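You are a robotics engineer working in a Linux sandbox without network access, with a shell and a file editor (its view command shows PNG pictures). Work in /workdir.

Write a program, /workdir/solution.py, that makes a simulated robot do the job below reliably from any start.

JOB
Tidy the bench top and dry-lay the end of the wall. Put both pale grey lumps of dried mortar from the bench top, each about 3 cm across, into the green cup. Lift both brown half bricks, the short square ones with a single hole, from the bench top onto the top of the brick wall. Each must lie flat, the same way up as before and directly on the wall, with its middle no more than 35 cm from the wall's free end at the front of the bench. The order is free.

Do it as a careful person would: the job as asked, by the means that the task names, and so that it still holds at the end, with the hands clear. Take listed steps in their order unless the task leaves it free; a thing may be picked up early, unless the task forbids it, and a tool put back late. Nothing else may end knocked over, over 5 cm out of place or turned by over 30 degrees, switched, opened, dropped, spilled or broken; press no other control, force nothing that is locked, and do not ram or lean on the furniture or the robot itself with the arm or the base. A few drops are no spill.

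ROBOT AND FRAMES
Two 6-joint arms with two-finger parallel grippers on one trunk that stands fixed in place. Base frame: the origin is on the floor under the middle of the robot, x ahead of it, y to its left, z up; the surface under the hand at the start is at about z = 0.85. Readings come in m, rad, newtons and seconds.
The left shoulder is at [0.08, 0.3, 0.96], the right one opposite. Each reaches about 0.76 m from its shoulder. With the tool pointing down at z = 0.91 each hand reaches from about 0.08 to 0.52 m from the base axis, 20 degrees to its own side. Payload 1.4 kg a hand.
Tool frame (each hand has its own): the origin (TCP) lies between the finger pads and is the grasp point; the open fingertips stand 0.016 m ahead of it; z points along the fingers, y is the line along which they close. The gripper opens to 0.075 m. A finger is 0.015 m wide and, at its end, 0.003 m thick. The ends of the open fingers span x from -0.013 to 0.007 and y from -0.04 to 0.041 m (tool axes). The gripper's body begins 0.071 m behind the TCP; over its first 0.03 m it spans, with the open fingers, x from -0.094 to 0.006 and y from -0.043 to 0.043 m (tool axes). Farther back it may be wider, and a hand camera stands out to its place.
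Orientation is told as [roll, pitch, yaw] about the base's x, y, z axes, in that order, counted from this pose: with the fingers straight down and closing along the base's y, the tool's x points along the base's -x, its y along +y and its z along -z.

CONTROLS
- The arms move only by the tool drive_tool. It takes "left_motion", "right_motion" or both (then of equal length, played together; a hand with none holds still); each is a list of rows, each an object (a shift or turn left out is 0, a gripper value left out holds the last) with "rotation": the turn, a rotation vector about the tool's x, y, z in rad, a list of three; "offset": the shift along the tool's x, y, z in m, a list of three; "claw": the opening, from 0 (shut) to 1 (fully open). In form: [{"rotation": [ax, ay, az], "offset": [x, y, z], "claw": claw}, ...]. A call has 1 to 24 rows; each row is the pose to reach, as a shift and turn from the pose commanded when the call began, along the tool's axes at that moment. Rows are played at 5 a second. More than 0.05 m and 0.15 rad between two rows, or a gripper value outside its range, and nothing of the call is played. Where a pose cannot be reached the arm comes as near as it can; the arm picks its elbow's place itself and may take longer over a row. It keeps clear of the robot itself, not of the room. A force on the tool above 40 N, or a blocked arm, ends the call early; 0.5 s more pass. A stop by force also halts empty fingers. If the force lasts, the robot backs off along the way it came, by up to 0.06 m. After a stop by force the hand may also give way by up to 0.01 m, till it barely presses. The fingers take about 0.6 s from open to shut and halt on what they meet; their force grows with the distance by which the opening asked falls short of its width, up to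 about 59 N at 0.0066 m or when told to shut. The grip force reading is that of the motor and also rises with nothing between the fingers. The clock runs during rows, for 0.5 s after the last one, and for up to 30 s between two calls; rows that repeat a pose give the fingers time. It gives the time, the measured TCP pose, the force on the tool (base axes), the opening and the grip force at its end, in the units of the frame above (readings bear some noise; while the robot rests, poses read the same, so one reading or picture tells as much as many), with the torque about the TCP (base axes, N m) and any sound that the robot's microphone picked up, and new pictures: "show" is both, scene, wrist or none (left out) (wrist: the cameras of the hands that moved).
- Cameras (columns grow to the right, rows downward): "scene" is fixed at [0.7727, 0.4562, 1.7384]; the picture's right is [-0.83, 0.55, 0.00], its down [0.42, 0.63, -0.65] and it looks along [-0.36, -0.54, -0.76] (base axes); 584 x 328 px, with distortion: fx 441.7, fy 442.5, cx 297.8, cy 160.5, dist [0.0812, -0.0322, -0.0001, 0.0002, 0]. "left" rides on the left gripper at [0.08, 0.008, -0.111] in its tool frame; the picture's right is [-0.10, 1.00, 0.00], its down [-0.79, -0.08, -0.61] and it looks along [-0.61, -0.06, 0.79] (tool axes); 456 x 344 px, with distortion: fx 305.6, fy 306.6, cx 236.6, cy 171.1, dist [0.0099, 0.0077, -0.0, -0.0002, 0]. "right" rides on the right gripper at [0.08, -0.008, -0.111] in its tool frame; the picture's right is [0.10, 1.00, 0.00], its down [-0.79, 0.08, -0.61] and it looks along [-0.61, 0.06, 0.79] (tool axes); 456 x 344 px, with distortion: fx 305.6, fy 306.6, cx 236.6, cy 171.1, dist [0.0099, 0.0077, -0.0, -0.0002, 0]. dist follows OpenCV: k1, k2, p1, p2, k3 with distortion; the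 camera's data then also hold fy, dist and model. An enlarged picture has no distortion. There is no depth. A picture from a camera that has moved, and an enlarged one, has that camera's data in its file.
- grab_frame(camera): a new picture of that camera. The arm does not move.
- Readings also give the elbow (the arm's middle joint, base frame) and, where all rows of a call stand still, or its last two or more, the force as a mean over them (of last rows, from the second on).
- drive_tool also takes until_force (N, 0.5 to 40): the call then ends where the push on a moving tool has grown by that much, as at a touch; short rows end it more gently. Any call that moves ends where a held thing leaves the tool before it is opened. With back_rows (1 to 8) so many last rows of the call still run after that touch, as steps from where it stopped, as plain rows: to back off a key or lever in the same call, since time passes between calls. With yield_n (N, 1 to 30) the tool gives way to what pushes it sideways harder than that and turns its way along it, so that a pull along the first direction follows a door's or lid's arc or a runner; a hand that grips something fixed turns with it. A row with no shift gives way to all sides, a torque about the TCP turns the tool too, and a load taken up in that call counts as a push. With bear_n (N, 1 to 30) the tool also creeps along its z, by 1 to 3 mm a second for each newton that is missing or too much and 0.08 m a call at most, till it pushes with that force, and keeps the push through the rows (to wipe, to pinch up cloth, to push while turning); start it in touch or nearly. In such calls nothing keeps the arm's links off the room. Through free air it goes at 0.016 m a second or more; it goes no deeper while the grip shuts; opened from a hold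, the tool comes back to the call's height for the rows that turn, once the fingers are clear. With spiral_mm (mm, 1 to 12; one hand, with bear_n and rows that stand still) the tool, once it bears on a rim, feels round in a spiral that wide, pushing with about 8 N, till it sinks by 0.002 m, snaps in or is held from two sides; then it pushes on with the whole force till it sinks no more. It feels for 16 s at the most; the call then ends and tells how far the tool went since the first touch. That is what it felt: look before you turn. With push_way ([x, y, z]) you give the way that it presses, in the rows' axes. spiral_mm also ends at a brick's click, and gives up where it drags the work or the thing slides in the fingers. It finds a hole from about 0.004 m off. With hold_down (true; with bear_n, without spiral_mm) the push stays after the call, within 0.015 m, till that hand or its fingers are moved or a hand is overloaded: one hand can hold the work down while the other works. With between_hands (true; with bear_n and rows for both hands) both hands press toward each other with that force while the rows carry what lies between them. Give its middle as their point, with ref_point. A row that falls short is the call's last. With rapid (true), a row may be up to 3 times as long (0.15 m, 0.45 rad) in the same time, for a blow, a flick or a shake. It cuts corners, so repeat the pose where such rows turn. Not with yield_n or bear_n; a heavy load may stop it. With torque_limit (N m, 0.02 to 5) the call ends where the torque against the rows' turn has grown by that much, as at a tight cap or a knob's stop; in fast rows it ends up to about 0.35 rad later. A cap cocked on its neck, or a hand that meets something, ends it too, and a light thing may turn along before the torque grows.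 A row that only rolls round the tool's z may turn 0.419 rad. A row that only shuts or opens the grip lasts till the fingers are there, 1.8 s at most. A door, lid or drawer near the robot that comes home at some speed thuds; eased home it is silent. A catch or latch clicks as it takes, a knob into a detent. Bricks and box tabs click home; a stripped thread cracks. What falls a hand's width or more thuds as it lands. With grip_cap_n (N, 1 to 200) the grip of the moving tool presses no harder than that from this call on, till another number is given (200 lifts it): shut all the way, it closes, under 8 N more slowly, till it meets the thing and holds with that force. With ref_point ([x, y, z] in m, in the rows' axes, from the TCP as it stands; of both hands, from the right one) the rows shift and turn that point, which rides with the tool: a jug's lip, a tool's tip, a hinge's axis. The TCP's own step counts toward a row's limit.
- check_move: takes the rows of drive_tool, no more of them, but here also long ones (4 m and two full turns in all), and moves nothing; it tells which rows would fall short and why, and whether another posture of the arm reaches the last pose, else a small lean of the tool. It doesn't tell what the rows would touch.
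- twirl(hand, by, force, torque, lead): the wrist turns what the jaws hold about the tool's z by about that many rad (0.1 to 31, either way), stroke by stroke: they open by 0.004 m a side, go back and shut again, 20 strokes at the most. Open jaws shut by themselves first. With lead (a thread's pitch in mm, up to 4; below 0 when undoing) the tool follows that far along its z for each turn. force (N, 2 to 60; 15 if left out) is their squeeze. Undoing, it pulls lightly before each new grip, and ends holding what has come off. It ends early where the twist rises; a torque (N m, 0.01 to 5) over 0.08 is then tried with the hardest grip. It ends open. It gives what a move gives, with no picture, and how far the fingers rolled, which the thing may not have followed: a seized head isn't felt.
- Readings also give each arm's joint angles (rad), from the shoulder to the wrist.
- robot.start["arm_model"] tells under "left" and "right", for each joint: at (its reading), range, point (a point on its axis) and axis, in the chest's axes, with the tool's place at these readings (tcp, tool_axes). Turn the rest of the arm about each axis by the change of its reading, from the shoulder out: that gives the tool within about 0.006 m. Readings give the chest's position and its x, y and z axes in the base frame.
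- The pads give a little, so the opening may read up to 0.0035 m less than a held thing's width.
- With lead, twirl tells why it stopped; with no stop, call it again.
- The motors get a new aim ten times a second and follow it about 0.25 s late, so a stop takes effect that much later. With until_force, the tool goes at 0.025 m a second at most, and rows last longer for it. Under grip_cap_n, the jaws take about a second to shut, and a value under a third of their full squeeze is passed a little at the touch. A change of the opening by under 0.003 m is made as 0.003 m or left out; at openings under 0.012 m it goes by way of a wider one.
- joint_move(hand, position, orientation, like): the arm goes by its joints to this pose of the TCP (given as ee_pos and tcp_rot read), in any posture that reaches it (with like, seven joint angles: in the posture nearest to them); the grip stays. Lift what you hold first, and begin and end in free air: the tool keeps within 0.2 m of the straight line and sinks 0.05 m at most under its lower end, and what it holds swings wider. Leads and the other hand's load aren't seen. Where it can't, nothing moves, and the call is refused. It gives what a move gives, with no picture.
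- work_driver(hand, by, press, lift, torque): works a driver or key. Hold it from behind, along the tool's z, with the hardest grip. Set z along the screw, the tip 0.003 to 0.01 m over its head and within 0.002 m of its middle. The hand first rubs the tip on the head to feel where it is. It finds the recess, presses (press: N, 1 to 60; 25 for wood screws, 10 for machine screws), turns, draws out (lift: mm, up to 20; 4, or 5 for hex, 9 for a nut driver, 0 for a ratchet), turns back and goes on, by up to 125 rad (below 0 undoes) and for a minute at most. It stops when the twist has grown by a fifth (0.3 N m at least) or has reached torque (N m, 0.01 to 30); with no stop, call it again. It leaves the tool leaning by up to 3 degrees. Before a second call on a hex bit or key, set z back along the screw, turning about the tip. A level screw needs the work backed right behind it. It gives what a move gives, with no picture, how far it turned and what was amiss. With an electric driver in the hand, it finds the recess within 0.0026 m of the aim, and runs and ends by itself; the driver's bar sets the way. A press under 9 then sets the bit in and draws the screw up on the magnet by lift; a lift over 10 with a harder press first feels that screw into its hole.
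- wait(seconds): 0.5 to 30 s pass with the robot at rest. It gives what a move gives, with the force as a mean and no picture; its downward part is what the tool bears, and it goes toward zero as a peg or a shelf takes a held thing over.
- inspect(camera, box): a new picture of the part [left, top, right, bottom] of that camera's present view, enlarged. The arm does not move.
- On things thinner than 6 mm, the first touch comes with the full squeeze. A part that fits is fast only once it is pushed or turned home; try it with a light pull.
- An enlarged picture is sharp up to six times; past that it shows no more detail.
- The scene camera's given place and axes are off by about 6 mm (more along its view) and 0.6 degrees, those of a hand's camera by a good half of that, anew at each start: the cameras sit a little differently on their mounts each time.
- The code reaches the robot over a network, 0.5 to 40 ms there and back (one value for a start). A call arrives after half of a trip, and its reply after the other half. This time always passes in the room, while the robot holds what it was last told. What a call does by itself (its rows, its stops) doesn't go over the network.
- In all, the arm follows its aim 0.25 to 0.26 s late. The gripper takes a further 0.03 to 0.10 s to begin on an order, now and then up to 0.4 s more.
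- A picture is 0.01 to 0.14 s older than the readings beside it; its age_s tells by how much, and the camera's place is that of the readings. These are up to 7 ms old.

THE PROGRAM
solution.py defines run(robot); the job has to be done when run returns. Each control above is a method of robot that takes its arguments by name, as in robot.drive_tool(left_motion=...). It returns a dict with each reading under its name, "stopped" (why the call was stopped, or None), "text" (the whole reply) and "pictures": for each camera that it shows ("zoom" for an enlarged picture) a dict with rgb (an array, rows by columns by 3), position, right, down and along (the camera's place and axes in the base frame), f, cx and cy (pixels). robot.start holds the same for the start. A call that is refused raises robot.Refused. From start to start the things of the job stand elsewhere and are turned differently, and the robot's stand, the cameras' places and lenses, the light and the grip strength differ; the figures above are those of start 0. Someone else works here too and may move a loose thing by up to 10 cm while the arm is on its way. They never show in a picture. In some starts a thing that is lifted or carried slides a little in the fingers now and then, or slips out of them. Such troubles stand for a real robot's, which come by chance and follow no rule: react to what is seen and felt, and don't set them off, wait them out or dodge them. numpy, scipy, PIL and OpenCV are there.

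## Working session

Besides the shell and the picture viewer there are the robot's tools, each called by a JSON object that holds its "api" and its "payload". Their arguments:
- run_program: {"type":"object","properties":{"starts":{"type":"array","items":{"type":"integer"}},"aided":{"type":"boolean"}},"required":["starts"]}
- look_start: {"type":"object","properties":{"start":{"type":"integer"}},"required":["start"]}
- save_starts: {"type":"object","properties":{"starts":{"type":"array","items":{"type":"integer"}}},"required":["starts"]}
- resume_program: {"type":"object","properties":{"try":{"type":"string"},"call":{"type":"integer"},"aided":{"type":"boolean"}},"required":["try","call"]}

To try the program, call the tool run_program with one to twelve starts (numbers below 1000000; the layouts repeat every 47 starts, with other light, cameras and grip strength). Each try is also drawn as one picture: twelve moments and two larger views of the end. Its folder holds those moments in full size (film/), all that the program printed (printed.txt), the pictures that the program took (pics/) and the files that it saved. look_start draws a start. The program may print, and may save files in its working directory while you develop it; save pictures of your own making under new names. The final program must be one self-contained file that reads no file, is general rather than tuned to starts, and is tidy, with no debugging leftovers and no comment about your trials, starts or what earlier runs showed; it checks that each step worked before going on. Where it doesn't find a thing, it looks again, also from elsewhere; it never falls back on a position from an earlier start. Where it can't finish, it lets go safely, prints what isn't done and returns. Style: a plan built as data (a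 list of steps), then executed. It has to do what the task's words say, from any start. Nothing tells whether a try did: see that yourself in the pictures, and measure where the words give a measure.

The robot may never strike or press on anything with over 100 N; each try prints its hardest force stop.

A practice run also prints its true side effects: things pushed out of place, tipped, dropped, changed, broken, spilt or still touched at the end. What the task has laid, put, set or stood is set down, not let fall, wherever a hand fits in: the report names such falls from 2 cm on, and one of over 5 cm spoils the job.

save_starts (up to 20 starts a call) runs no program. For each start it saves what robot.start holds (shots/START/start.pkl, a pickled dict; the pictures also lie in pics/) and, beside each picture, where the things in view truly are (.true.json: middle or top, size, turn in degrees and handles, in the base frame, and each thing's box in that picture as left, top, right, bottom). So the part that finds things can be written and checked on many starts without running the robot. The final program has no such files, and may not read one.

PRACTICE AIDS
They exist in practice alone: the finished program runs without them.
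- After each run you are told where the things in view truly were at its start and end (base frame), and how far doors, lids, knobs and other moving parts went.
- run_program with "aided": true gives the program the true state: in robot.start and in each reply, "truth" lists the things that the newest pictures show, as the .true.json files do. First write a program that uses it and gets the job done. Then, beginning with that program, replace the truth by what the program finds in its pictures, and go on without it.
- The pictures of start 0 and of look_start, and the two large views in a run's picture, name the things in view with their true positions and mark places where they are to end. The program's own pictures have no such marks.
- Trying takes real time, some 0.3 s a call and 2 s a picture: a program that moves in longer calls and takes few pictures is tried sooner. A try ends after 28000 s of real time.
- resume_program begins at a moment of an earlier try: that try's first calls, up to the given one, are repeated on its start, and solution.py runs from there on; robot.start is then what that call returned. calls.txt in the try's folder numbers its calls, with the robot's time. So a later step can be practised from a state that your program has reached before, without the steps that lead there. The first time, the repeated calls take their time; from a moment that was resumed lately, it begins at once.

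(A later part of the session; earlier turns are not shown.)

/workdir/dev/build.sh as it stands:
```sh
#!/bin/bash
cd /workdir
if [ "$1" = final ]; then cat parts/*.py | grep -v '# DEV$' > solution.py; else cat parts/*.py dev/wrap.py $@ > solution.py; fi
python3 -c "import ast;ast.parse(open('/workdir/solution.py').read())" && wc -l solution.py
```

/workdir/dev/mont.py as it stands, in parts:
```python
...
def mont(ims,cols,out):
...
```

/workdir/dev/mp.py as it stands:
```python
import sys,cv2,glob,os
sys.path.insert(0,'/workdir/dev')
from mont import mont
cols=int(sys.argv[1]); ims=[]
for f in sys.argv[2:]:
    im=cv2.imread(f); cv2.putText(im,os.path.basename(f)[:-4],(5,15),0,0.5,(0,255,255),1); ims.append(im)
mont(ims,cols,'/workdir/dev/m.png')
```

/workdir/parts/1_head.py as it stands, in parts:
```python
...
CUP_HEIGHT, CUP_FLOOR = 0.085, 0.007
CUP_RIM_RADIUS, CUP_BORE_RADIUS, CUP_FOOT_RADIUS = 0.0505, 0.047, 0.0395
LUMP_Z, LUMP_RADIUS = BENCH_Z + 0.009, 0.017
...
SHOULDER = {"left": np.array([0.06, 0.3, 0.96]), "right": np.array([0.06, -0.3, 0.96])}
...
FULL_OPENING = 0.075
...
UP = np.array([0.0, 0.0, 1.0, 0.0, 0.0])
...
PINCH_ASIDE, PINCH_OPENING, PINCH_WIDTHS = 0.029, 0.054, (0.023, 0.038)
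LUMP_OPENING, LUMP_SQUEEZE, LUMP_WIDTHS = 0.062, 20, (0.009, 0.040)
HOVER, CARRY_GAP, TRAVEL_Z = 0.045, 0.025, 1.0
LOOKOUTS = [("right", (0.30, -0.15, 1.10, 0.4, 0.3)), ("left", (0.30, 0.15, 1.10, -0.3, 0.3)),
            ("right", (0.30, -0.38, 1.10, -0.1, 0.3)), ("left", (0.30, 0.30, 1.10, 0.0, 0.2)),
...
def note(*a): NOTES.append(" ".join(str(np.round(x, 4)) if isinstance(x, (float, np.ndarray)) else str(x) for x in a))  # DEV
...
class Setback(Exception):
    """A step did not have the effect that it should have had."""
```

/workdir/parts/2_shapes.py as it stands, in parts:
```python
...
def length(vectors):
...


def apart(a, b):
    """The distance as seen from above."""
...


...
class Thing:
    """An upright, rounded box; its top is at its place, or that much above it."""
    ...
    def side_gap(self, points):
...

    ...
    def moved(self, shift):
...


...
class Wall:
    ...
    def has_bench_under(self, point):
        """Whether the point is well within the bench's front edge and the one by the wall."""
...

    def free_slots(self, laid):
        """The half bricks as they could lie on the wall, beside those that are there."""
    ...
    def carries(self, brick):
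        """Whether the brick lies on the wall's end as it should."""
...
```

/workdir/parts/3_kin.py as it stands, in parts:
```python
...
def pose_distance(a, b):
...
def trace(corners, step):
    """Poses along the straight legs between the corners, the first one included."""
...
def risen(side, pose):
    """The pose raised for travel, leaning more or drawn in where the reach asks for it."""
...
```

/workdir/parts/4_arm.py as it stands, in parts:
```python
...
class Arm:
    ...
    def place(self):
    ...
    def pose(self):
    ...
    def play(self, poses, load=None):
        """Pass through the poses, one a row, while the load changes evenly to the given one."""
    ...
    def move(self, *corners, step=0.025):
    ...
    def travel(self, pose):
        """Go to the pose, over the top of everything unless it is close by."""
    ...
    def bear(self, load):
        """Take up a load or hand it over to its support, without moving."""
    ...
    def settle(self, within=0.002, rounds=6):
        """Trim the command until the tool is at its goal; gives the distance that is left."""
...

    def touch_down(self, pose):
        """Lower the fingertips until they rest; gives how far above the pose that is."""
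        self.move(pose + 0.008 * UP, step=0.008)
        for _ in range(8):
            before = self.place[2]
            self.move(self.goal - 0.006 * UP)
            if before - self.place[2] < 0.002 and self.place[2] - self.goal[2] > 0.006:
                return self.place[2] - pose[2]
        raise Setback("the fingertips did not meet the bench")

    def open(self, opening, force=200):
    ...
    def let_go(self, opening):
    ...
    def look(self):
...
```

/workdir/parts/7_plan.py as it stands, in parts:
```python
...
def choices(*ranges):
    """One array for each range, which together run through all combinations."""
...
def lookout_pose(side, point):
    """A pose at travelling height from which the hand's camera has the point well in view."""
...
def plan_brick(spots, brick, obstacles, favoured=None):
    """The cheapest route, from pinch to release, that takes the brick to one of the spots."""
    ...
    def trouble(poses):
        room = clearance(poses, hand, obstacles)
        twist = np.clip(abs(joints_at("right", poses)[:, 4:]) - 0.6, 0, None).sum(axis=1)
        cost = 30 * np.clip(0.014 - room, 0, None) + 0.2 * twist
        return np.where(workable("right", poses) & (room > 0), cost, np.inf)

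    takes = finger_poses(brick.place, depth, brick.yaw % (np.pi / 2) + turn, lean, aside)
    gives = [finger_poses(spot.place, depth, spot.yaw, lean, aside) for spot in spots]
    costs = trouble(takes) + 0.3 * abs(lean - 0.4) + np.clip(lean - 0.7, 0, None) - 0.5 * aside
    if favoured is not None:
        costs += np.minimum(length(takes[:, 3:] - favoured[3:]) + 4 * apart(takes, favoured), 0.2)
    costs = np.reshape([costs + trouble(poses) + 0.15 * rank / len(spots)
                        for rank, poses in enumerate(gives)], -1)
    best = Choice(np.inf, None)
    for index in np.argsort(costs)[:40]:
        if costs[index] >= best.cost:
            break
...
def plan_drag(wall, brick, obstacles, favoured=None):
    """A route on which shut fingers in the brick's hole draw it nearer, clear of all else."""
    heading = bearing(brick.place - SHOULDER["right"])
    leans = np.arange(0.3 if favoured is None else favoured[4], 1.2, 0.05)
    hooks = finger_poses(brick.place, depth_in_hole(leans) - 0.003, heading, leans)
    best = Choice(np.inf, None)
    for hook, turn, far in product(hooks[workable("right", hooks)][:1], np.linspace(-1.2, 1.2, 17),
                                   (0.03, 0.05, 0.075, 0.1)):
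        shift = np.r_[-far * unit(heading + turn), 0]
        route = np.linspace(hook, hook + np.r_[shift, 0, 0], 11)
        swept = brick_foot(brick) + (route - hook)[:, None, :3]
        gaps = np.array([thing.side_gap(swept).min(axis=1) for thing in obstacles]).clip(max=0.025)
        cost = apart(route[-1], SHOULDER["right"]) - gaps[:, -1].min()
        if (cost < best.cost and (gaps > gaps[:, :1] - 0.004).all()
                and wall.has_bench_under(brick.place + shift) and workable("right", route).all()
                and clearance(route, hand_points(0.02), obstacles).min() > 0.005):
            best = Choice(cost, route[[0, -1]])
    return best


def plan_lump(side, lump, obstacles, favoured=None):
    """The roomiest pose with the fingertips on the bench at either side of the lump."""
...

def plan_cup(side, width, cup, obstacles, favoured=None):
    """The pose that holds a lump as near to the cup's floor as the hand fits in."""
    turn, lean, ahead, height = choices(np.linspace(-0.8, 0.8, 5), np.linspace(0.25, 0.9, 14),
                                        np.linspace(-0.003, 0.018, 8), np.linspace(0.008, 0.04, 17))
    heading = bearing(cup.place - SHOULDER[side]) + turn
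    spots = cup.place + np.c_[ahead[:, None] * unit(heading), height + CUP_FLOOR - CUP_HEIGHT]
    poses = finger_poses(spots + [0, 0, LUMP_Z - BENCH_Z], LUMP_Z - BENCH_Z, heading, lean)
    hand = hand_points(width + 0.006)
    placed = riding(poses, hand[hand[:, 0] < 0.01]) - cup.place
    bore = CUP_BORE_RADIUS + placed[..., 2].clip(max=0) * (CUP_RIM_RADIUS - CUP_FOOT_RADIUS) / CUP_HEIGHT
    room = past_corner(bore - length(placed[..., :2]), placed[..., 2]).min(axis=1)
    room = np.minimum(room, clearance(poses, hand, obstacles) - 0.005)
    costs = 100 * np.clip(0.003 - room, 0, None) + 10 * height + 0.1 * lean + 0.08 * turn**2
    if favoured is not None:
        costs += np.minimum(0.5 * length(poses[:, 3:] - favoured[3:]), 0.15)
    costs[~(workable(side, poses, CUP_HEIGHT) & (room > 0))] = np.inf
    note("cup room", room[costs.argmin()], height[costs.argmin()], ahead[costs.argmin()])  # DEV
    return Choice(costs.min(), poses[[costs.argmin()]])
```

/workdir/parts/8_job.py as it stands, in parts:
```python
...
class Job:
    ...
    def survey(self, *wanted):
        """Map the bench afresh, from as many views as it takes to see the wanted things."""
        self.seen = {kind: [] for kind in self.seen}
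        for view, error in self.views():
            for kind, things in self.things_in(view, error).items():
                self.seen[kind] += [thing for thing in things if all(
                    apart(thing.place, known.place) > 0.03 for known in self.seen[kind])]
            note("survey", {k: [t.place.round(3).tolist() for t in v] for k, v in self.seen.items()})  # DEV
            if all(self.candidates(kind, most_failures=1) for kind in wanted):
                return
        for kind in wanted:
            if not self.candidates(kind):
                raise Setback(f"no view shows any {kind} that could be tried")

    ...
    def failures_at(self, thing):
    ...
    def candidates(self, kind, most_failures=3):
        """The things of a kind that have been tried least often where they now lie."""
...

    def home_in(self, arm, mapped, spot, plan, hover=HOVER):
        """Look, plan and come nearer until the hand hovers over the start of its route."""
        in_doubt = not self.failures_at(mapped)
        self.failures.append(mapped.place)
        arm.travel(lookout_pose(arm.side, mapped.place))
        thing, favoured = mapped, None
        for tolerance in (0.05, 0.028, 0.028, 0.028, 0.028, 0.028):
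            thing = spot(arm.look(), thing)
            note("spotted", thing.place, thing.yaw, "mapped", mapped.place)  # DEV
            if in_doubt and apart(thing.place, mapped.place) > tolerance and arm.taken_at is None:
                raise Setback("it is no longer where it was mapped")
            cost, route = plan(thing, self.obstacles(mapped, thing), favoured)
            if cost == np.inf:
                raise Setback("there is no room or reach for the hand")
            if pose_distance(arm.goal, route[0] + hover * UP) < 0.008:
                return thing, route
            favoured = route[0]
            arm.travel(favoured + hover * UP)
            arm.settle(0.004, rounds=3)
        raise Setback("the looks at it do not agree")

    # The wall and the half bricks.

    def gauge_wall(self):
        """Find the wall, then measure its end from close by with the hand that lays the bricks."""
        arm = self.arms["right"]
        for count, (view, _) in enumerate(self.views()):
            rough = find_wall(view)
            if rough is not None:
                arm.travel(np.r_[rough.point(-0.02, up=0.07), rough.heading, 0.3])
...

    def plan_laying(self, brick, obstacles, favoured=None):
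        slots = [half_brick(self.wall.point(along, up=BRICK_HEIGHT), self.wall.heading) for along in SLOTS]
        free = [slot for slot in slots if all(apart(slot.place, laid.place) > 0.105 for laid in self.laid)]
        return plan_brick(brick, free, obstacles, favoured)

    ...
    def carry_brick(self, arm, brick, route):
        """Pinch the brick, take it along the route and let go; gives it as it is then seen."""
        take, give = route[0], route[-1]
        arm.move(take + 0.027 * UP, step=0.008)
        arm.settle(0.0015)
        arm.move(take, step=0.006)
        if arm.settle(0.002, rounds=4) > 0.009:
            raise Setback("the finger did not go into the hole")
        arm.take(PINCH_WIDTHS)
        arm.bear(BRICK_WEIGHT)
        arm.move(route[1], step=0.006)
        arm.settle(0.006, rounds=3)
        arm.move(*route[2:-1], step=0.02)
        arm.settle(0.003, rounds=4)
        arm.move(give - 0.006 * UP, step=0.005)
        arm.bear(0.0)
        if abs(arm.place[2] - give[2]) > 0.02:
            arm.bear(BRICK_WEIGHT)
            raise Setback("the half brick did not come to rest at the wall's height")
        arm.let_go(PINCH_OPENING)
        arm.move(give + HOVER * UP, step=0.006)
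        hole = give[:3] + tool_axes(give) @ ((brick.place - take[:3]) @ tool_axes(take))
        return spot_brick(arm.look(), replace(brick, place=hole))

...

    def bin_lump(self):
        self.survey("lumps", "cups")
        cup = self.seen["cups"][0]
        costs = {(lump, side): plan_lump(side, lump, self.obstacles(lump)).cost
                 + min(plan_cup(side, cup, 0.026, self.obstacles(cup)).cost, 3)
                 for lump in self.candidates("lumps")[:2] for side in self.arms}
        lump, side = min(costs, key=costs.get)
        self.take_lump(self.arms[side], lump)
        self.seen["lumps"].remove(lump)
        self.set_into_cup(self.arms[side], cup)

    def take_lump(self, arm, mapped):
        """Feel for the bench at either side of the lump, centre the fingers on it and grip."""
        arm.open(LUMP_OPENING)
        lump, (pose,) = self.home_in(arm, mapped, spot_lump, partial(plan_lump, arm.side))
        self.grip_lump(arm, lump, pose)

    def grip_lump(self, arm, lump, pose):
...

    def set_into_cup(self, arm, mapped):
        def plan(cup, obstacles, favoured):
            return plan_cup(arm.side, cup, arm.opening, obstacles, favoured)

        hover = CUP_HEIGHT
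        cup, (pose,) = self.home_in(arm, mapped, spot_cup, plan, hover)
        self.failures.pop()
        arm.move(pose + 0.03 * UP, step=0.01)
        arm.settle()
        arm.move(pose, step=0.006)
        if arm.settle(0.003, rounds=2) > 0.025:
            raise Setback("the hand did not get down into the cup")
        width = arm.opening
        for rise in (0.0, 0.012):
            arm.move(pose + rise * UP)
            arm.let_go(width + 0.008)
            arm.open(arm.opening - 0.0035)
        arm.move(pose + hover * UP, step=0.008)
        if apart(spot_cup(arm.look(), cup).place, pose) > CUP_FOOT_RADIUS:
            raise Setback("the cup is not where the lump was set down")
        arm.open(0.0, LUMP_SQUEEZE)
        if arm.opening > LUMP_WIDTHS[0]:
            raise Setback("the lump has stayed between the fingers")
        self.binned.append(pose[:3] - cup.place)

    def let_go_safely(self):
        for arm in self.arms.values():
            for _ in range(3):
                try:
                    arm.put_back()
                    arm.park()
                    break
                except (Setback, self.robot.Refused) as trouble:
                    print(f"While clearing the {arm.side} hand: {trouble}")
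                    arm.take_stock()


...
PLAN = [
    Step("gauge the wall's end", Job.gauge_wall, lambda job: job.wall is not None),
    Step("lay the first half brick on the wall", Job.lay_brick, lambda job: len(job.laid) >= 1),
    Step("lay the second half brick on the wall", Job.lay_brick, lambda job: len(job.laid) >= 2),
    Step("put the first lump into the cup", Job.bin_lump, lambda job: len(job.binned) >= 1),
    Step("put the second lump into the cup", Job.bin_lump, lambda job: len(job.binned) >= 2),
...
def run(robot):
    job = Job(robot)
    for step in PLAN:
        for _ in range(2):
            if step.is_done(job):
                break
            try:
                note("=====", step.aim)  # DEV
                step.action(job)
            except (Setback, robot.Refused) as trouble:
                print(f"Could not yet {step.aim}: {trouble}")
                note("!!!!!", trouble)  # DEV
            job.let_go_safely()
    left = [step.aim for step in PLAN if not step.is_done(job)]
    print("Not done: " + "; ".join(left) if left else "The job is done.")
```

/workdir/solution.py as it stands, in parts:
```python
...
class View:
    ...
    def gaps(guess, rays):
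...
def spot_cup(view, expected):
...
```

```bash
cd /workdir; python3 - <<'E'
p='parts/7_plan.py'; s=open(p).read()
s=s.replace("""costs = trouble(takes) + 0.3 * abs(lean - 0.4) + np.clip(lean - 0.7, 0, None) - 0.5 * aside""","""costs = trouble(takes) + 0.3 * abs(lean - 0.4) + 3 * np.clip(lean - 0.75, 0, None) - 0.5 * aside""")
s=s.replace("""cost = apart(route[-1], SHOULDER["right"]) - gaps[:, -1].min()""","""cost = abs(apart(route[-1], SHOULDER["right"]) - EASY_REACH) - 2 * gaps[:, -1].min()""")
s=s.replace('''def plan_cup(side,''','''def plan_relay(side, wall, obstacles):
    """The pose that sets a lump down on the roomiest spot that both hands reach."""
    spots = np.transpose(choices(np.linspace(0.34, 0.5, 9), np.linspace(-0.1, 0.1, 11), [LUMP_Z]))
    room = np.min([thing.side_gap(spots) for thing in obstacles], axis=0).clip(max=0.08)
    worth = room - 0.1 * length(spots[:, :2]) + [wall.has_bench_under(spot) for spot in spots]
    return plan_lump(side, Thing(spots[worth.argmax()]), obstacles)


def plan_cup(side,''')
open(p,'w').write(s)
p='parts/1_head.py'; s=open(p).read()
s=s.replace("HOVER, CARRY_GAP, TRAVEL_Z = 0.045, 0.025, 1.0\n","HOVER, CARRY_GAP, TRAVEL_Z, EASY_REACH = 0.045, 0.025, 1.0, 0.4\nAWKWARD, TRIES, PASSES = 0.4, 5, 3\n")
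open(p,'w').write(s)

p='parts/8_job.py'; s=open(p).read()
a=s.index("    def home_in("); b=s.index("    # The wall and the half bricks.")
s=s[:a]+'''    def home_in(self, arm, mapped, spot, plan, hover=HOVER):
        """Look, plan and come nearer until the hand hovers over the start of its route."""
        def route_for(thing, favoured):
            cost, route = plan(thing, self.obstacles(mapped, thing), favoured)
            if cost == np.inf:
                raise Setback("there is no room or reach for the hand")
            return route

        in_doubt = arm.taken_at is None and not self.failures_at(mapped)
        self.failures.append(mapped.place)
        if arm.taken_at is None:
            arm.travel(lookout_pose(arm.side, mapped.place))
        else:
            arm.travel(risen(arm.side, route_for(mapped, None)[0]))
        thing, favoured = mapped, None
        for tolerance in (0.05, 0.028, 0.028, 0.028, 0.028, 0.028):
            thing = spot(arm.look(), thing)
            note("spotted", thing.place, thing.yaw, "mapped", mapped.place)  # DEV
            if in_doubt and apart(thing.place, mapped.place) > tolerance:
                raise Setback("it is no longer where it was mapped")
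            route = route_for(thing, favoured)
            if pose_distance(arm.goal, route[0] + hover * UP) < 0.008:
                return thing, route
            favoured = route[0]
            arm.travel(favoured + hover * UP)
            arm.settle(0.004, rounds=3)
        raise Setback("the looks at it do not agree")

'''+s[b:]
a=s.index("    def plan_laying("); b=s.index("        arm.take(PINCH_WIDTHS)")
s=s[:a]+'''    def laying_cost(self, brick, slot):
        """What it takes to lay this brick in this slot, and then the other one beside it."""
        cost = min(plan_brick([slot], brick, self.obstacles(brick)).cost, 9 + brick.place[0])
        for other in self.seen["bricks"]:
            if other is not brick:
                others = [slot if thing is brick else thing for thing in self.obstacles(other)]
                cost += min(plan_brick(self.wall.free_slots([slot]), other, others).cost, AWKWARD)
        return cost

    def lay_brick(self):
        self.survey("bricks")
        arm, slots = self.arms["right"], self.wall.free_slots(self.laid)
        mapped, slot = min(product(self.candidates("bricks"), slots),
                           key=lambda pair: self.laying_cost(*pair))
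        plan = partial(plan_brick, sorted(slots, key=lambda other: other is not slot))
        if self.is_worth_dragging(mapped, plan):
            self.drag_brick(arm, mapped)
            return
        arm.open(PINCH_OPENING)
        brick, route = self.home_in(arm, mapped, spot_brick, plan)
        if not self.wall.carries(brick):
            brick = self.carry_brick(arm, brick, route)
        if not self.wall.carries(brick):
            raise Setback("the half brick does not lie squarely on the wall")
        self.laid.append(brick)

    def is_worth_dragging(self, brick, plan):
        """Whether the brick is awkward to pinch where it lies, and less so a little nearer."""
        obstacles = self.obstacles(brick)
        cost, drag = plan(brick, obstacles).cost, plan_drag(self.wall, brick, obstacles).route
        if cost < AWKWARD or drag is None or (self.failures_at(brick) > 1 and cost < np.inf):
            return False
        return plan(brick.moved((drag[1] - drag[0])[:3]), obstacles).cost <= cost - 0.1

    def drag_brick(self, arm, mapped):
        """Spread the fingers in the brick's hole and slide it nearer, pressing lightly down."""
        arm.open(0.0)
        _, (hook, end) = self.home_in(arm, mapped, spot_brick, partial(plan_drag, self.wall))
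        arm.insert(hook)
        try:
            arm.bear(-3.0)
            arm.open(0.02, force=20)
            arm.play(trace([hook, end], 0.006), load=-6.0)
        finally:
            arm.play(trace([arm.goal, np.r_[arm.place[:2], arm.goal[2:]]], 0.003), load=0.0)
            arm.open(0.0)
            arm.move(arm.goal + HOVER * UP, step=0.006)

    def carry_brick(self, arm, brick, route):
        """Pinch the brick, take it along the route and let go; gives it as it is then seen."""
        take, give = route[0], route[-1]
        arm.insert(take)
'''+s[b:]
a=s.index("    def bin_lump("); b=s.index("    def take_lump(")
s=s[:a]+'''    def bin_lump(self):
        self.survey("lumps", "cups")
        cup = self.seen["cups"][0]
        at_cup = {side: plan_cup(side, 0.026, cup, self.obstacles(cup)).cost for side in self.arms}
        costs = {(lump, side): plan_lump(side, lump, self.obstacles(lump)).cost + min(at_cup[side], 3)
                 for lump in self.candidates("lumps")[:2] for side in self.arms}
        lump, side = min(costs, key=costs.get)
        if min(at_cup.values()) == np.inf:
            raise Setback("neither hand reaches into the cup")
        self.take_lump(self.arms[side], lump)
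        self.seen["lumps"].remove(lump)
        if at_cup[side] == np.inf:
            self.pass_lump_on(self.arms[side], cup)
        else:
            self.set_into_cup(self.arms[side], cup)

'''+s[b:]
a=s.index("    def set_into_cup("); b=s.index("    def let_go_safely(")
s=s[:a]+'''    def pass_lump_on(self, arm, cup):
        """Set the lump down where the hand that reaches the cup can take it."""
        cost, (pose,) = plan_relay(arm.side, self.wall, [cup] + self.obstacles(cup))
        if cost == np.inf:
            raise Setback("there is no free spot between the hands")
        arm.travel(pose + HOVER * UP)
        arm.touch_down(pose)
        arm.let_go(LUMP_OPENING)

    def set_into_cup(self, arm, mapped):
        """Lower the lump to the cup's floor and let go, opening no wider than the cup allows."""
        width = arm.opening
        plan = partial(plan_cup, arm.side, width)
        cup, (pose,) = self.home_in(arm, mapped, spot_cup, plan, hover=CUP_HEIGHT)
        self.failures.pop()
        arm.move(pose + 0.03 * UP, step=0.01)
        for _ in range(3):
            arm.settle()
            arm.move(pose, step=0.006)
            if arm.settle(0.003, rounds=2) > 0.025:
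                raise Setback("the hand did not get down into the cup")
            for rise in (0.012, 0.035):
                arm.let_go(width + 0.008)
                arm.open(arm.opening - 0.0035)
                arm.move(pose + rise * UP, step=0.008)
            arm.open(0.0, LUMP_SQUEEZE)
            width = arm.opening
            if width < LUMP_WIDTHS[0]:
                break
        arm.move(pose + CUP_HEIGHT * UP, step=0.008)
        arm.open(FULL_OPENING)  # DEV
        if apart(spot_cup(arm.look(), cup).place, pose) > CUP_FOOT_RADIUS:
            raise Setback("the cup is not where the lump was set down")
        self.binned.append(pose[:3] - cup.place)

'''+s[b:]
s=s.replace('''        self.seen = {kind: [] for kind in self.seen}
''','''        if self.wall is None:
            raise Setback("the bench cannot be mapped without the wall")
        self.seen = {kind: [] for kind in self.seen}
''')
s=s.replace('''    for step in PLAN:
        for _ in range(2):''','''    for step in PLAN * PASSES:
        for _ in range(TRIES):''')
open(p,'w').write(s)
p='parts/4_arm.py'; s=open(p).read()
s=s.replace('''    def touch_down(self, pose):''','''    def insert(self, pose):
        """Aim closely from just above a hole, and go down into it."""
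        self.move(pose + 0.027 * UP, step=0.008)
        self.settle(0.0015)
        self.move(pose, step=0.006)
        if self.settle(0.002, rounds=4) > 0.009:
            raise Setback("the finger did not go into the hole")

    def touch_down(self, pose):''')
open(p,'w').write(s)
E
dev/build.sh
```

```text
1278 solution.py
```

{"api": "run_program", "payload": {"starts": [1,8,17,26], "aided": true}}

```text
start 1: the program ran to its end; ended at 245 s after 178 calls; force stops 0; side effects: none; picture: runs/015_start1/film.png
truly, at the start (base frame, m): mortar dropping middle [0.332, 0.078, 0.86], turned 121.0 degrees; mixing cup middle [0.42, 0.222, 0.893], turned 170.0 degrees; mortar dropping middle [0.444, 0.038, 0.858], turned 65.0 degrees; half brick middle [0.46, -0.254, 0.878], turned -74.0 degrees; brick wall top top [0.5, -0.441, 0.894], turned -90.0 degrees; half brick middle [0.421, -0.085, 0.878], turned -90.0 degrees; mortared block middle [0.625, 0.285, 0.887], turned -88.0 degrees; face brick middle [0.625, 0.54, 0.878], turned -94.0 degrees; concrete block middle [0.625, 0.03, 0.878], turned -87.0 degrees; brick trowel middle [0.836, 0.066, 0.883], turned -22.0 degrees
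truly, at the end (base frame, m): mortar dropping middle [0.42, 0.215, 0.864], turned 169.0 degrees; mixing cup middle [0.419, 0.217, 0.893], turned 176.0 degrees; mortar dropping middle [0.449, 0.213, 0.865], turned 59.0 degrees; half brick middle [0.499, -0.439, 0.922], turned -88.0 degrees; half brick middle [0.373, -0.439, 0.922], turned -88.0 degrees
Could not yet gauge the wall's end: the right arm was stopped: stopped in row 12 (right hand): the arm was blocked; the commanded pose is now the measured one
Could not yet lay the first half brick on the wall: the hand's camera does not show the half brick
The job is done.

start 8: the program ran to its end; ended at 2408 s after 1594 calls; force stops 0; side effects: none; picture: runs/015_start8/film.png
truly, at the start (base frame, m): mortar dropping middle [0.54, -0.04, 0.86], turned -80.0 degrees; mixing cup middle [0.588, 0.268, 0.893], turned 70.0 degrees; mortar dropping middle [0.636, 0.073, 0.858], turned -178.0 degrees; half brick middle [0.556, -0.212, 0.878], turned 116.0 degrees; brick wall top top [0.65, -0.391, 0.894], turned -90.0 degrees; half brick middle [0.708, -0.101, 0.878], turned 149.0 degrees; mortared block middle [0.743, 0.335, 0.887], turned -88.0 degrees; concrete block middle [0.743, 0.08, 0.878], turned -87.0 degrees
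truly, at the end (base frame, m): mortar dropping middle [0.556, -0.066, 0.86], turned -96.0 degrees; mixing cup middle [0.588, 0.268, 0.893], turned 70.0 degrees; mortar dropping middle [0.652, 0.078, 0.858], turned -128.0 degrees; half brick middle [0.525, -0.396, 0.922], turned 90.0 degrees; brick wall top top [0.65, -0.391, 0.894], turned -90.0 degrees; half brick middle [0.523, -0.161, 0.878], turned 147.0 degrees
 half brick on the wall: no view shows any bricks that could be tried
Could not yet lay the second half brick on the wall: no view shows any bricks that could be tried
Could not yet lay the second half brick on the wall: no view shows any bricks that could be tried
Could not yet put the first lump into the cup: it is no longer where it was mapped
Could not yet put the first lump into the cup: the looks at it do not agree
Could not yet put the first lump into the cup: neither hand reaches into the cup
Could not yet put the first lump into the cup: the lump is not between the fingers
Could not yet put the first lump into the cup: neither hand reaches into the cup
Could not yet put the second lump into the cup: neither hand reaches into the cup
Could not yet put the second lump into the cup: neither hand reaches into the cup
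Could not yet put the second lump into the cup: neither hand reaches into the cup
Could not yet put the second lump into the cup: neither hand reaches into the cup
Could not yet put the second lump into the cup: neither hand reaches into the cup
Could not yet lay the second half brick on the wall: no view shows any bricks that could be tried
Could not yet lay the second half brick on the wall: no view shows any bricks that could be tried
Could not yet lay the second half brick on the wall: no view shows any bricks that could be tried
Could not yet lay the second half brick on the wall: no view shows any bricks that could be tried
Could not yet lay the second half brick on the wall: no view shows any bricks that could be tried
Could not yet put the first lump into the cup: neither hand reaches into the cup
Could not yet put the first lump into the cup: neither hand reaches into the cup
Could not yet put the first lump into the cup: neither hand reaches into the cup
Could not yet put the first lump into the cup: neither hand reaches into the cup
Could not yet put the first lump into the cup: neither hand reaches into the cup
Could not yet put the second lump into the cup: neither hand reaches into the cup
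Could not yet put the second lump into the cup: neither hand reaches into the cup
Could not yet put the second lump into the cup: neither hand reaches into the cup
Could not yet put the second lump into the cup: neither hand reaches into the cup
Could not yet put the second lump into the cup: neither hand reaches into the cup
Not done: lay the second half brick on the wall; put the first lump into the cup; put the second lump into the cup

start 17: the program ran to its end; ended at 364 s after 265 calls; force stops 0; side effects: none; picture: runs/015_start17/film.png
truly, at the start (base frame, m): mortar dropping middle [0.526, 0.033, 0.86], turned -118.0 degrees; mixing cup middle [0.514, 0.256, 0.893], turned 2.0 degrees; mortar dropping middle [0.438, -0.017, 0.858], turned -120.0 degrees; half brick middle [0.586, -0.257, 0.878], turned 159.0 degrees; brick wall top top [0.6, -0.441, 0.894], turned -90.0 degrees; half brick middle [0.651, -0.131, 0.878], turned 93.0 degrees; mortared block middle [0.656, 0.285, 0.887], turned -88.0 degrees; concrete block middle [0.656, 0.03, 0.878], turned -87.0 degrees; face brick middle [0.656, 0.54, 0.878], turned -94.0 degrees
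truly, at the end (base frame, m): mortar dropping middle [0.541, 0.261, 0.868], turned -97.0 degrees; mixing cup middle [0.514, 0.256, 0.893], turned 2.0 degrees; mortar dropping middle [0.513, 0.254, 0.862], turned -23.0 degrees; half brick middle [0.473, -0.437, 0.922], turned -176.0 degrees; half brick middle [0.592, -0.435, 0.922], turned 94.0 degrees
Could not yet lay the first half brick on the wall: it is no longer where it was mapped
Could not yet lay the first half brick on the wall: the looks at it do not agree
Could not yet lay the first half brick on the wall: there is no room or reach for the hand
The job is done.

start 26: the program ran to its end; ended at 1216 s after 759 calls; force stops 0; side effects: none; picture: runs/015_start26/film.png
truly, at the start (base frame, m): mortar dropping middle [0.471, 0.005, 0.86], turned -87.0 degrees; mixing cup middle [0.509, 0.228, 0.893], turned 177.0 degrees; mortar dropping middle [0.581, 0.128, 0.858], turned 118.0 degrees; half brick middle [0.593, -0.149, 0.878], turned 73.0 degrees; brick wall top top [0.65, -0.391, 0.894], turned -90.0 degrees; half brick middle [0.613, 0.022, 0.878], turned 175.0 degrees; mortared block middle [0.733, 0.335, 0.887], turned -88.0 degrees
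truly, at the end (base frame, m): mortar dropping middle [0.514, 0.229, 0.864], turned -33.0 degrees; mixing cup middle [0.509, 0.228, 0.893], turned 178.0 degrees; mortar dropping middle [0.583, 0.131, 0.858], turned 116.0 degrees; half brick middle [0.52, -0.394, 0.922], turned 91.0 degrees; half brick middle [0.652, -0.398, 0.922], turned 91.0 degrees
Could not yet put the second lump into the cup: the fingers closed to 0 mm, which is no proper hold
Could not yet put the second lump into the cup: the fingers closed to 0 mm, which is no proper hold
Could not yet put the second lump into the cup: the fingers closed to 0 mm, which is no proper hold
Could not yet put the second lump into the cup: the fingers closed to 1 mm, which is no proper hold
Could not yet put the second lump into the cup: no view shows any lumps that could be tried
Could not yet put the second lump into the cup: no view shows any lumps that could be tried
Could not yet put the second lump into the cup: no view shows any lumps that could be tried
Could not yet put the second lump into the cup: no view shows any lumps that could be tried
Could not yet put the second lump into the cup: no view shows any lumps that could be tried
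Could not yet put the second lump into the cup: no view shows any lumps that could be tried
Could not yet put the second lump into the cup: no view shows any lumps that could be tried
Could not yet put the second lump into the cup: no view shows any lumps that could be tried
Could not yet put the second lump into the cup: no view shows any lumps that could be tried
Could not yet put the second lump into the cup: no view shows any lumps that could be tried
Could not yet put the second lump into the cup: no view shows any lumps that could be tried
Not done: put the second lump into the cup
```

```bash
cd /workdir; head -30 runs/015_start1/notes.txt | cut -c1-260; echo; grep -n -E '^(=====|!!!!!|survey|spotted|close|cup room)' runs/015_start26/notes.txt | cut -c1-330 | sed -n '20,70p'
```

```text
===== gauge the wall's end
    left 22 goal [0.17 0.47 1.   1.   0.2 ] miss [ 1.  2. -1. -2. -1.] w 0.075 F [1.9, 1.2, 1.4]  
    right 10 goal [ 0.24 -0.28  1.    0.1   0.2 ] miss [ 1.  1.  2.  0. -1.] w 0.075 F [1.5, -0.8, 1.4]  
wall fit [ 0.3095 -0.4517  0.894   0.0066 -0.0001] -0.9218 20
    right 12 goal [ 0.2895 -0.4518  0.964   0.0066  0.3   ] miss [ 9.  0. 20. 31. 46.] w 0.075 F [-0.4, 1.5, -1.5] stopped in row 12 (right hand): the arm was blocked; the commanded pose is now the measured one 
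time_s: 12.6
left_ee_pos: [0.1701, 0.4705, 0.9995]
left_tcp_rot: [0.007, -0.197, 0.998]
left_wrist_force: [1.3, -0.4, 0.5]
left_ft_torque: [-0.01, -0.03, 0.03]
left_grip_width: 0.075
left_grasp_force: 0.1
left_joint angles: [-0.993, -0.274, 0.0, 1.967, 1.251, 1.58, 0.007]
left_elbow: [0.0319, 0.257, 1.2138]
right_ee_pos: [0.298, -0.4514, 0.9839]
right_tcp_rot: [-0.04, -0.346, 0.038]
right_wrist_force: [-0.4, 1.5, -1.5]
right_ft_torque: [-0.06, -0.02, 0.0]
right_grip_width: 0.075
right_grasp_force: 0.0
right_joint angles: [-0.578, -0.108, 0.0, 1.906, 1.035, 1.408, -0.583]
right_elbow: [0.0531, -0.295, 1.222]
right joints allow a turn about the tool's z of: [2.793, -1.396]
the right forearm leant on something, up to 20 N
chest position: [-0.0001, 0.0001, 0.9599]
chest axes: [[1.0, 0.0, 0.0], [0.0, 1.0, 0.0], [0.0, 0.0, 1.0]]
stops so far: 1
stopped in row 12 (right hand): the arm was blocked; the commanded pose is now the measured one
!!!!! the right arm was stopped: stopped in row 12 (right hand): the arm was blocked; the commanded pose is now the measured one
    right 11 goal [ 0.24 -0.28  1.    0.1   0.2 ] miss [ 3.  1.  2. -6.  4.] w 0.075 F [3.6, -2.2, 1.8]  

108:close 0.0012 [0.4691 0.0054 0.8602] [1.1049 8.2807 0.    ]
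117:close 0.001 [0.4689 0.005  0.8612] [-0.6005  0.0915  0.    ]
121:cup room 0.0029 0.018 0.003
124:spotted [0.5098 0.2269 0.9385] 0.0 mapped [0.5178 0.2228 0.935 ]
125:cup room 0.0029 0.018 0.003
128:spotted [0.5091 0.2273 0.9381] 0.0 mapped [0.5178 0.2228 0.935 ]
129:cup room 0.0029 0.018 0.003
145:===== put the second lump into the cup
146:survey {'bricks': [], 'lumps': [[0.591, 0.123, 0.859]], 'cups': [[0.518, 0.223, 0.935]], 'blocks': [[0.74, 0.101, 0.907], [0.742, 0.047, 0.907]]}
147:cup room 0.003 0.02 0.012
148:cup room -0.0025 0.008 -0.003
152:spotted [0.5803 0.1167 0.859 ] -0.9848 mapped [0.591  0.1231 0.859 ]
156:spotted [0.5777 0.1211 0.859 ] 1.5373 mapped [0.591  0.1231 0.859 ]
162:close 0.0009 [0.5688 0.1148 0.8599] [-10.113   -5.8067   0.    ]
175:close 0.0008 [0.5665 0.1116 0.8607] [-4.9854 -2.4811  0.    ]
183:close -0.0005 [0.5662 0.1109 0.8602] [-0.9451 -1.0939  0.    ]
187:!!!!! the fingers closed to 0 mm, which is no proper hold
190:===== put the second lump into the cup
191:survey {'bricks': [], 'lumps': [[0.591, 0.123, 0.859]], 'cups': [[0.518, 0.223, 0.935]], 'blocks': [[0.74, 0.101, 0.907], [0.742, 0.047, 0.907]]}
192:cup room 0.003 0.02 0.012
193:cup room -0.0025 0.008 -0.003
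197:spotted [0.581  0.1164 0.859 ] -0.8629 mapped [0.591  0.1232 0.859 ]
201:spotted [0.5776 0.121  0.859 ] 1.6071 mapped [0.591  0.1232 0.859 ]
207:close 0.0013 [0.5665 0.1127 0.8603] [-9.719 -8.693  0.   ]
216:close 0.001 [0.5656 0.1097 0.8613] [-2.6591 -1.7959  0.    ]
225:close -0.0015 [0.5669 0.111  0.8598] [0.4663 1.3606 0.    ]
229:!!!!! the fingers closed to 0 mm, which is no proper hold
232:===== put the second lump into the cup
233:survey {'bricks': [], 'lumps': [[0.591, 0.123, 0.859]], 'cups': [[0.518, 0.223, 0.935]], 'blocks': [[0.74, 0.101, 0.907], [0.742, 0.048, 0.907]]}
238:survey {'bricks': [], 'lumps': [[0.591, 0.123, 0.859]], 'cups': [[0.518, 0.223, 0.935]], 'blocks': [[0.74, 0.101, 0.907], [0.742, 0.048, 0.907]]}
243:survey {'bricks': [], 'lumps': [[0.591, 0.123, 0.859]], 'cups': [[0.518, 0.223, 0.935]], 'blocks': [[0.74, 0.101, 0.907], [0.742, 0.048, 0.907], [0.739, 0.017, 0.907]]}
248:survey {'bricks': [], 'lumps': [[0.591, 0.123, 0.859]], 'cups': [[0.518, 0.223, 0.935]], 'blocks': [[0.74, 0.101, 0.907], [0.742, 0.048, 0.907], [0.739, 0.017, 0.907]]}
253:survey {'bricks': [], 'lumps': [[0.591, 0.123, 0.859]], 'cups': [[0.518, 0.223, 0.935]], 'blocks': [[0.74, 0.101, 0.907], [0.742, 0.048, 0.907], [0.739, 0.017, 0.907]]}
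258:survey {'bricks': [], 'lumps': [[0.591, 0.123, 0.859]], 'cups': [[0.518, 0.223, 0.935]], 'blocks': [[0.74, 0.101, 0.907], [0.742, 0.048, 0.907], [0.739, 0.017, 0.907]]}
265:survey {'bricks': [], 'lumps': [[0.591, 0.123, 0.859]], 'cups': [[0.518, 0.223, 0.935]], 'blocks': [[0.74, 0.101, 0.907], [0.742, 0.048, 0.907], [0.739, 0.017, 0.907]]}
266:cup room 0.003 0.02 0.012
267:cup room -0.0025 0.008 -0.003
271:spotted [0.5802 0.117  0.859 ] -0.9998 mapped [0.591  0.1232 0.859 ]
277:spotted [0.5779 0.1214 0.859 ] 1.6214 mapped [0.591  0.1232 0.859 ]
283:close 0.002 [0.5679 0.1137 0.861 ] [-9.114 -7.909  0.   ]
291:close 0.0001 [0.5657 0.1108 0.8611] [-2.0161 -4.4611  0.    ]
300:close -0.0014 [0.5663 0.1104 0.8597] [-1.0153  0.5439  0.    ]
304:!!!!! the fingers closed to 0 mm, which is no proper hold
307:===== put the second lump into the cup
308:survey {'bricks': [], 'lumps': [[0.591, 0.123, 0.859]], 'cups': [[0.518, 0.223, 0.935]], 'blocks': [[0.74, 0.101, 0.907], [0.742, 0.047, 0.907]]}
313:survey {'bricks': [], 'lumps': [[0.591, 0.123, 0.859]], 'cups': [[0.518, 0.223, 0.935]], 'blocks': [[0.74, 0.101, 0.907], [0.742, 0.047, 0.907]]}
318:survey {'bricks': [], 'lumps': [[0.591, 0.123, 0.859]], 'cups': [[0.518, 0.223, 0.935]], 'blocks': [[0.74, 0.101, 0.907], [0.742, 0.047, 0.907]]}
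323:survey {'bricks': [], 'lumps': [[0.591, 0.123, 0.859]], 'cups': [[0.518, 0.223, 0.935]], 'blocks': [[0.74, 0.101, 0.907], [0.742, 0.047, 0.907]]}
328:survey {'bricks': [], 'lumps': [[0.591, 0.123, 0.859]], 'cups': [[0.518, 0.223, 0.935]], 'blocks': [[0.74, 0.101, 0.907], [0.742, 0.047, 0.907]]}
333:survey {'bricks': [], 'lumps': [[0.591, 0.123, 0.859]], 'cups': [[0.518, 0.223, 0.935]], 'blocks': [[0.74, 0.101, 0.907], [0.742, 0.047, 0.907]]}
340:survey {'bricks': [], 'lumps': [[0.591, 0.123, 0.859]], 'cups': [[0.518, 0.223, 0.935]], 'blocks': [[0.74, 0.101, 0.907], [0.742, 0.047, 0.907], [0.747, 0.011, 0.907]]}
```

View /workdir/runs/015_start1/film.png

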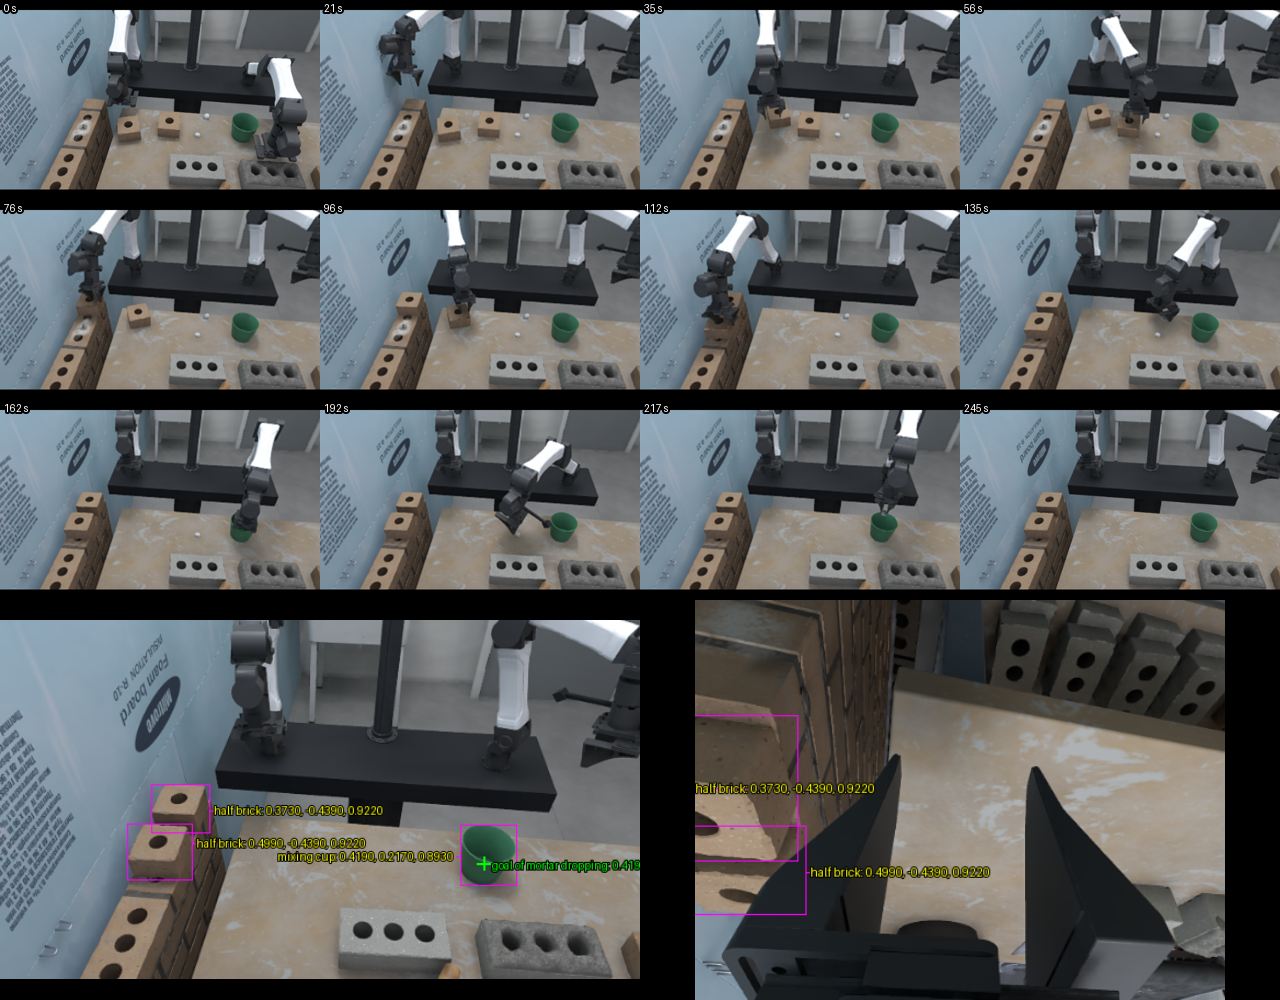

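```bash
cd /workdir; sed -n '149,189p' runs/015_start26/notes.txt | cut -c1-200; ls runs/015_start26/pics | grep left.png | head -30 | tr '\n' ' '
```

```text
    left 3 goal [0.17 0.47 1.   1.   0.2 ] miss [-1.  0. -1.  7. -3.] w 0.0619 F [-1.2, -0.2, -1.5]  
    left 21 goal [ 0.4867  0.1579  1.     -0.3216  0.25  ] miss [-1.  3.  3.  6. 10.] w 0.0619 F [-7.1, 2.5, -4.0]  
look [('mortar dropping', [0.514, 0.229, 0.864]), ('mixing cup', [0.509, 0.228, 0.893]), ('mortar dropping', [0.581, 0.128, 0.858]), ('half brick', [0.52, -0.394, 0.922]), ('half brick', [0.652, -0.39
spotted [0.5803 0.1167 0.859 ] -0.9848 mapped [0.591  0.1231 0.859 ]
    left 21 goal [0.5758 0.1125 0.9111 0.7613 0.7   ] miss [-2. -2.  4.  5. -4.] w 0.0619 F [-6.9, 4.8, -1.4]  
    left 2 goal [0.5758 0.1125 0.9111 0.7613 0.7   ] miss [ 1. -2. -1.  2. -4.] w 0.0619 F [-4.8, 1.7, -0.5]  
look [('mortar dropping', [0.514, 0.229, 0.864]), ('mixing cup', [0.509, 0.228, 0.893]), ('mortar dropping', [0.581, 0.128, 0.858]), ('half brick', [0.52, -0.394, 0.922]), ('half brick', [0.652, -0.39
spotted [0.5777 0.1211 0.859 ] 1.5373 mapped [0.591  0.1231 0.859 ]
    left 6 goal [0.5732 0.1169 0.8741 0.7673 0.7   ] miss [  1.  -1.  -5. -11.  -4.] w 0.0617 F [10.8, -7.2, 2.5]  
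    left 2 goal [0.5732 0.1169 0.8681 0.7673 0.7   ] miss [ 1. -1. -0. -8. -2.] w 0.0617 F [8.6, -7.0, 4.9]  
    left 2 goal [0.5732 0.1169 0.8621 0.7673 0.7   ] miss [ 1. -1.  5. -6.  3.] w 0.0617 F [7.5, -6.0, 5.0]  
    left 2 goal [0.5732 0.1169 0.8561 0.7673 0.7   ] miss [ 1. -1. 11. -4. 10.] w 0.0617 F [6.1, -6.4, 7.0]  
look [('mortar dropping', [0.514, 0.229, 0.864]), ('mixing cup', [0.509, 0.228, 0.893]), ('mortar dropping', [0.581, 0.128, 0.858]), ('half brick', [0.52, -0.394, 0.922]), ('half brick', [0.652, -0.39
close 0.0009 [0.5688 0.1148 0.8599] [-10.113   -5.8067   0.    ]
    left 7 goal [0.5644 0.1105 0.881  0.7673 0.7   ] miss [ 4.  3. -6. -9.  3.] w 0.0619 F [4.3, -1.7, 0.7]  
    left 2 goal [0.5644 0.1105 0.881  0.7673 0.7   ] miss [-0. -1. -7. -8.  2.] w 0.0619 F [4.8, -3.0, -0.3]  
    left 2 goal [0.5644 0.1105 0.881  0.7673 0.7   ] miss [ 1. -0.  3.  6.  2.] w 0.0619 F [6.0, -3.3, -0.5]  
    left 2 goal [0.5644 0.1105 0.881  0.7673 0.7   ] miss [-1.  1.  2.  1. -0.] w 0.0619 F [6.6, -3.8, 0.4]  
    left 2 goal [0.5644 0.1105 0.881  0.7673 0.7   ] miss [-0.  0.  2.  1. -0.] w 0.0619 F [-0.7, -0.2, -1.1]  
    left 2 goal [0.5644 0.1105 0.881  0.7673 0.7   ] miss [-1. -0.  2.  3. -1.] w 0.0619 F [-2.5, 2.0, -0.8]  
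    left 2 goal [0.5644 0.1105 0.881  0.7673 0.7   ] miss [ 1. -1.  2.  8.  2.] w 0.0619 F [-0.8, 0.7, 0.5]  
    left 2 goal [0.5644 0.1105 0.875  0.7673 0.7   ] miss [ 2. -1.  3. 13.  3.] w 0.0619 F [3.4, -1.3, 0.9]  
    left 2 goal [0.5644 0.1105 0.869  0.7673 0.7   ] miss [ 2. -1.  2. 11.  3.] w 0.0619 F [3.2, -2.7, 1.6]  
    left 2 goal [0.5644 0.1105 0.863  0.7673 0.7   ] miss [ 3. -1.  5. 13.  3.] w 0.0619 F [2.9, -2.9, 1.5]  
    left 2 goal [0.5644 0.1105 0.857  0.7673 0.7   ] miss [ 3. -1. 11. 13. 11.] w 0.0619 F [5.0, -3.1, 3.6]  
look [('mortar dropping', [0.514, 0.229, 0.864]), ('mixing cup', [0.509, 0.228, 0.893]), ('mortar dropping', [0.581, 0.128, 0.858]), ('half brick', [0.52, -0.394, 0.922]), ('half brick', [0.652, -0.39
close 0.0008 [0.5665 0.1116 0.8607] [-4.9854 -2.4811  0.    ]
    left 6 goal [0.562  0.1073 0.8818 0.7673 0.7   ] miss [ 3.  0. -1. 11.  7.] w 0.0619 F [3.0, -1.2, 0.2]  
    left 2 goal [0.562  0.1073 0.8818 0.7673 0.7   ] miss [-1.  1. -1. -4. -2.] w 0.0619 F [-3.2, 2.6, -2.2]  
    left 2 goal [0.562  0.1073 0.8758 0.7673 0.7   ] miss [ 0.  0.  4.  3. -0.] w 0.0619 F [3.8, -2.2, 0.6]  
    left 2 goal [0.562  0.1073 0.8698 0.7673 0.7   ] miss [-1.  0.  2. -2. -0.] w 0.0619 F [-2.2, 1.7, 0.5]  
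    left 2 goal [0.562  0.1073 0.8638 0.7673 0.7   ] miss [ 0.  0.  4.  1. -0.] w 0.0619 F [2.1, -1.0, 0.7]  
    left 2 goal [0.562  0.1073 0.8578 0.7673 0.7   ] miss [1. 0. 9. 3. 7.] w 0.0619 F [5.3, -3.2, 4.5]  
look [('mortar dropping', [0.514, 0.229, 0.864]), ('mixing cup', [0.509, 0.228, 0.893]), ('mortar dropping', [0.581, 0.128, 0.858]), ('half brick', [0.52, -0.394, 0.922]), ('half brick', [0.652, -0.39
close -0.0005 [0.5662 0.1109 0.8602] [-0.9451 -1.0939  0.    ]
    left 2 goal [0.562  0.1073 0.8528 0.7673 0.7   ] miss [ 1.  1. 14.  2. 14.] w 0.0619 F [7.0, -5.5, 4.7]  
    left 3 goal [0.562  0.1073 0.8528 0.7673 0.7   ] miss [-1.  1. 14. -9. 16.] w 0.0 F [-6.7, 3.5, 0.7]  
    left 3 goal [0.562  0.1073 0.8528 0.7673 0.7   ] miss [ 5. -4. 15. 29. 17.] w 0.0534 F [-4.1, 3.1, 0.6]  
!!!!! the fingers closed to 0 mm, which is no proper hold
    left 24 goal [0.2232 0.4177 1.     0.9651 0.275 ] miss [ 3.  1.  3.  2. 10.] w 0.0534 F [1.6, -0.9, -0.2]  
    left 5 goal [0.17 0.47 1.   1.   0.2 ] miss [-1. -3.  0.  4.  3.] w 0.0534 F [-1.0, -1.9, -2.4]  
000_left.png 127_left.png 130_left.png 136_left.png 144_left.png 151_left.png 153_left.png 169_left.png 179_left.png 182_left.png 187_left.png 200_left.png 208_left.png 222_left.png 226_left.png 231_left.png 239_left.png 248_left.png 267_left.png 278_left.png 290_left.png 297_left.png 302_left.png 308_left.png 315_left.png 323_left.png 343_left.png 353_left.png 365_left.png 372_left.png 
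```

```bash
cd /workdir; python3 dev/mp.py 3 runs/015_start26/pics/{151,153,169,179,182,187,200,208}_left.png runs/015_start26/pics/000_scene.png
```

```text
(no output)
```

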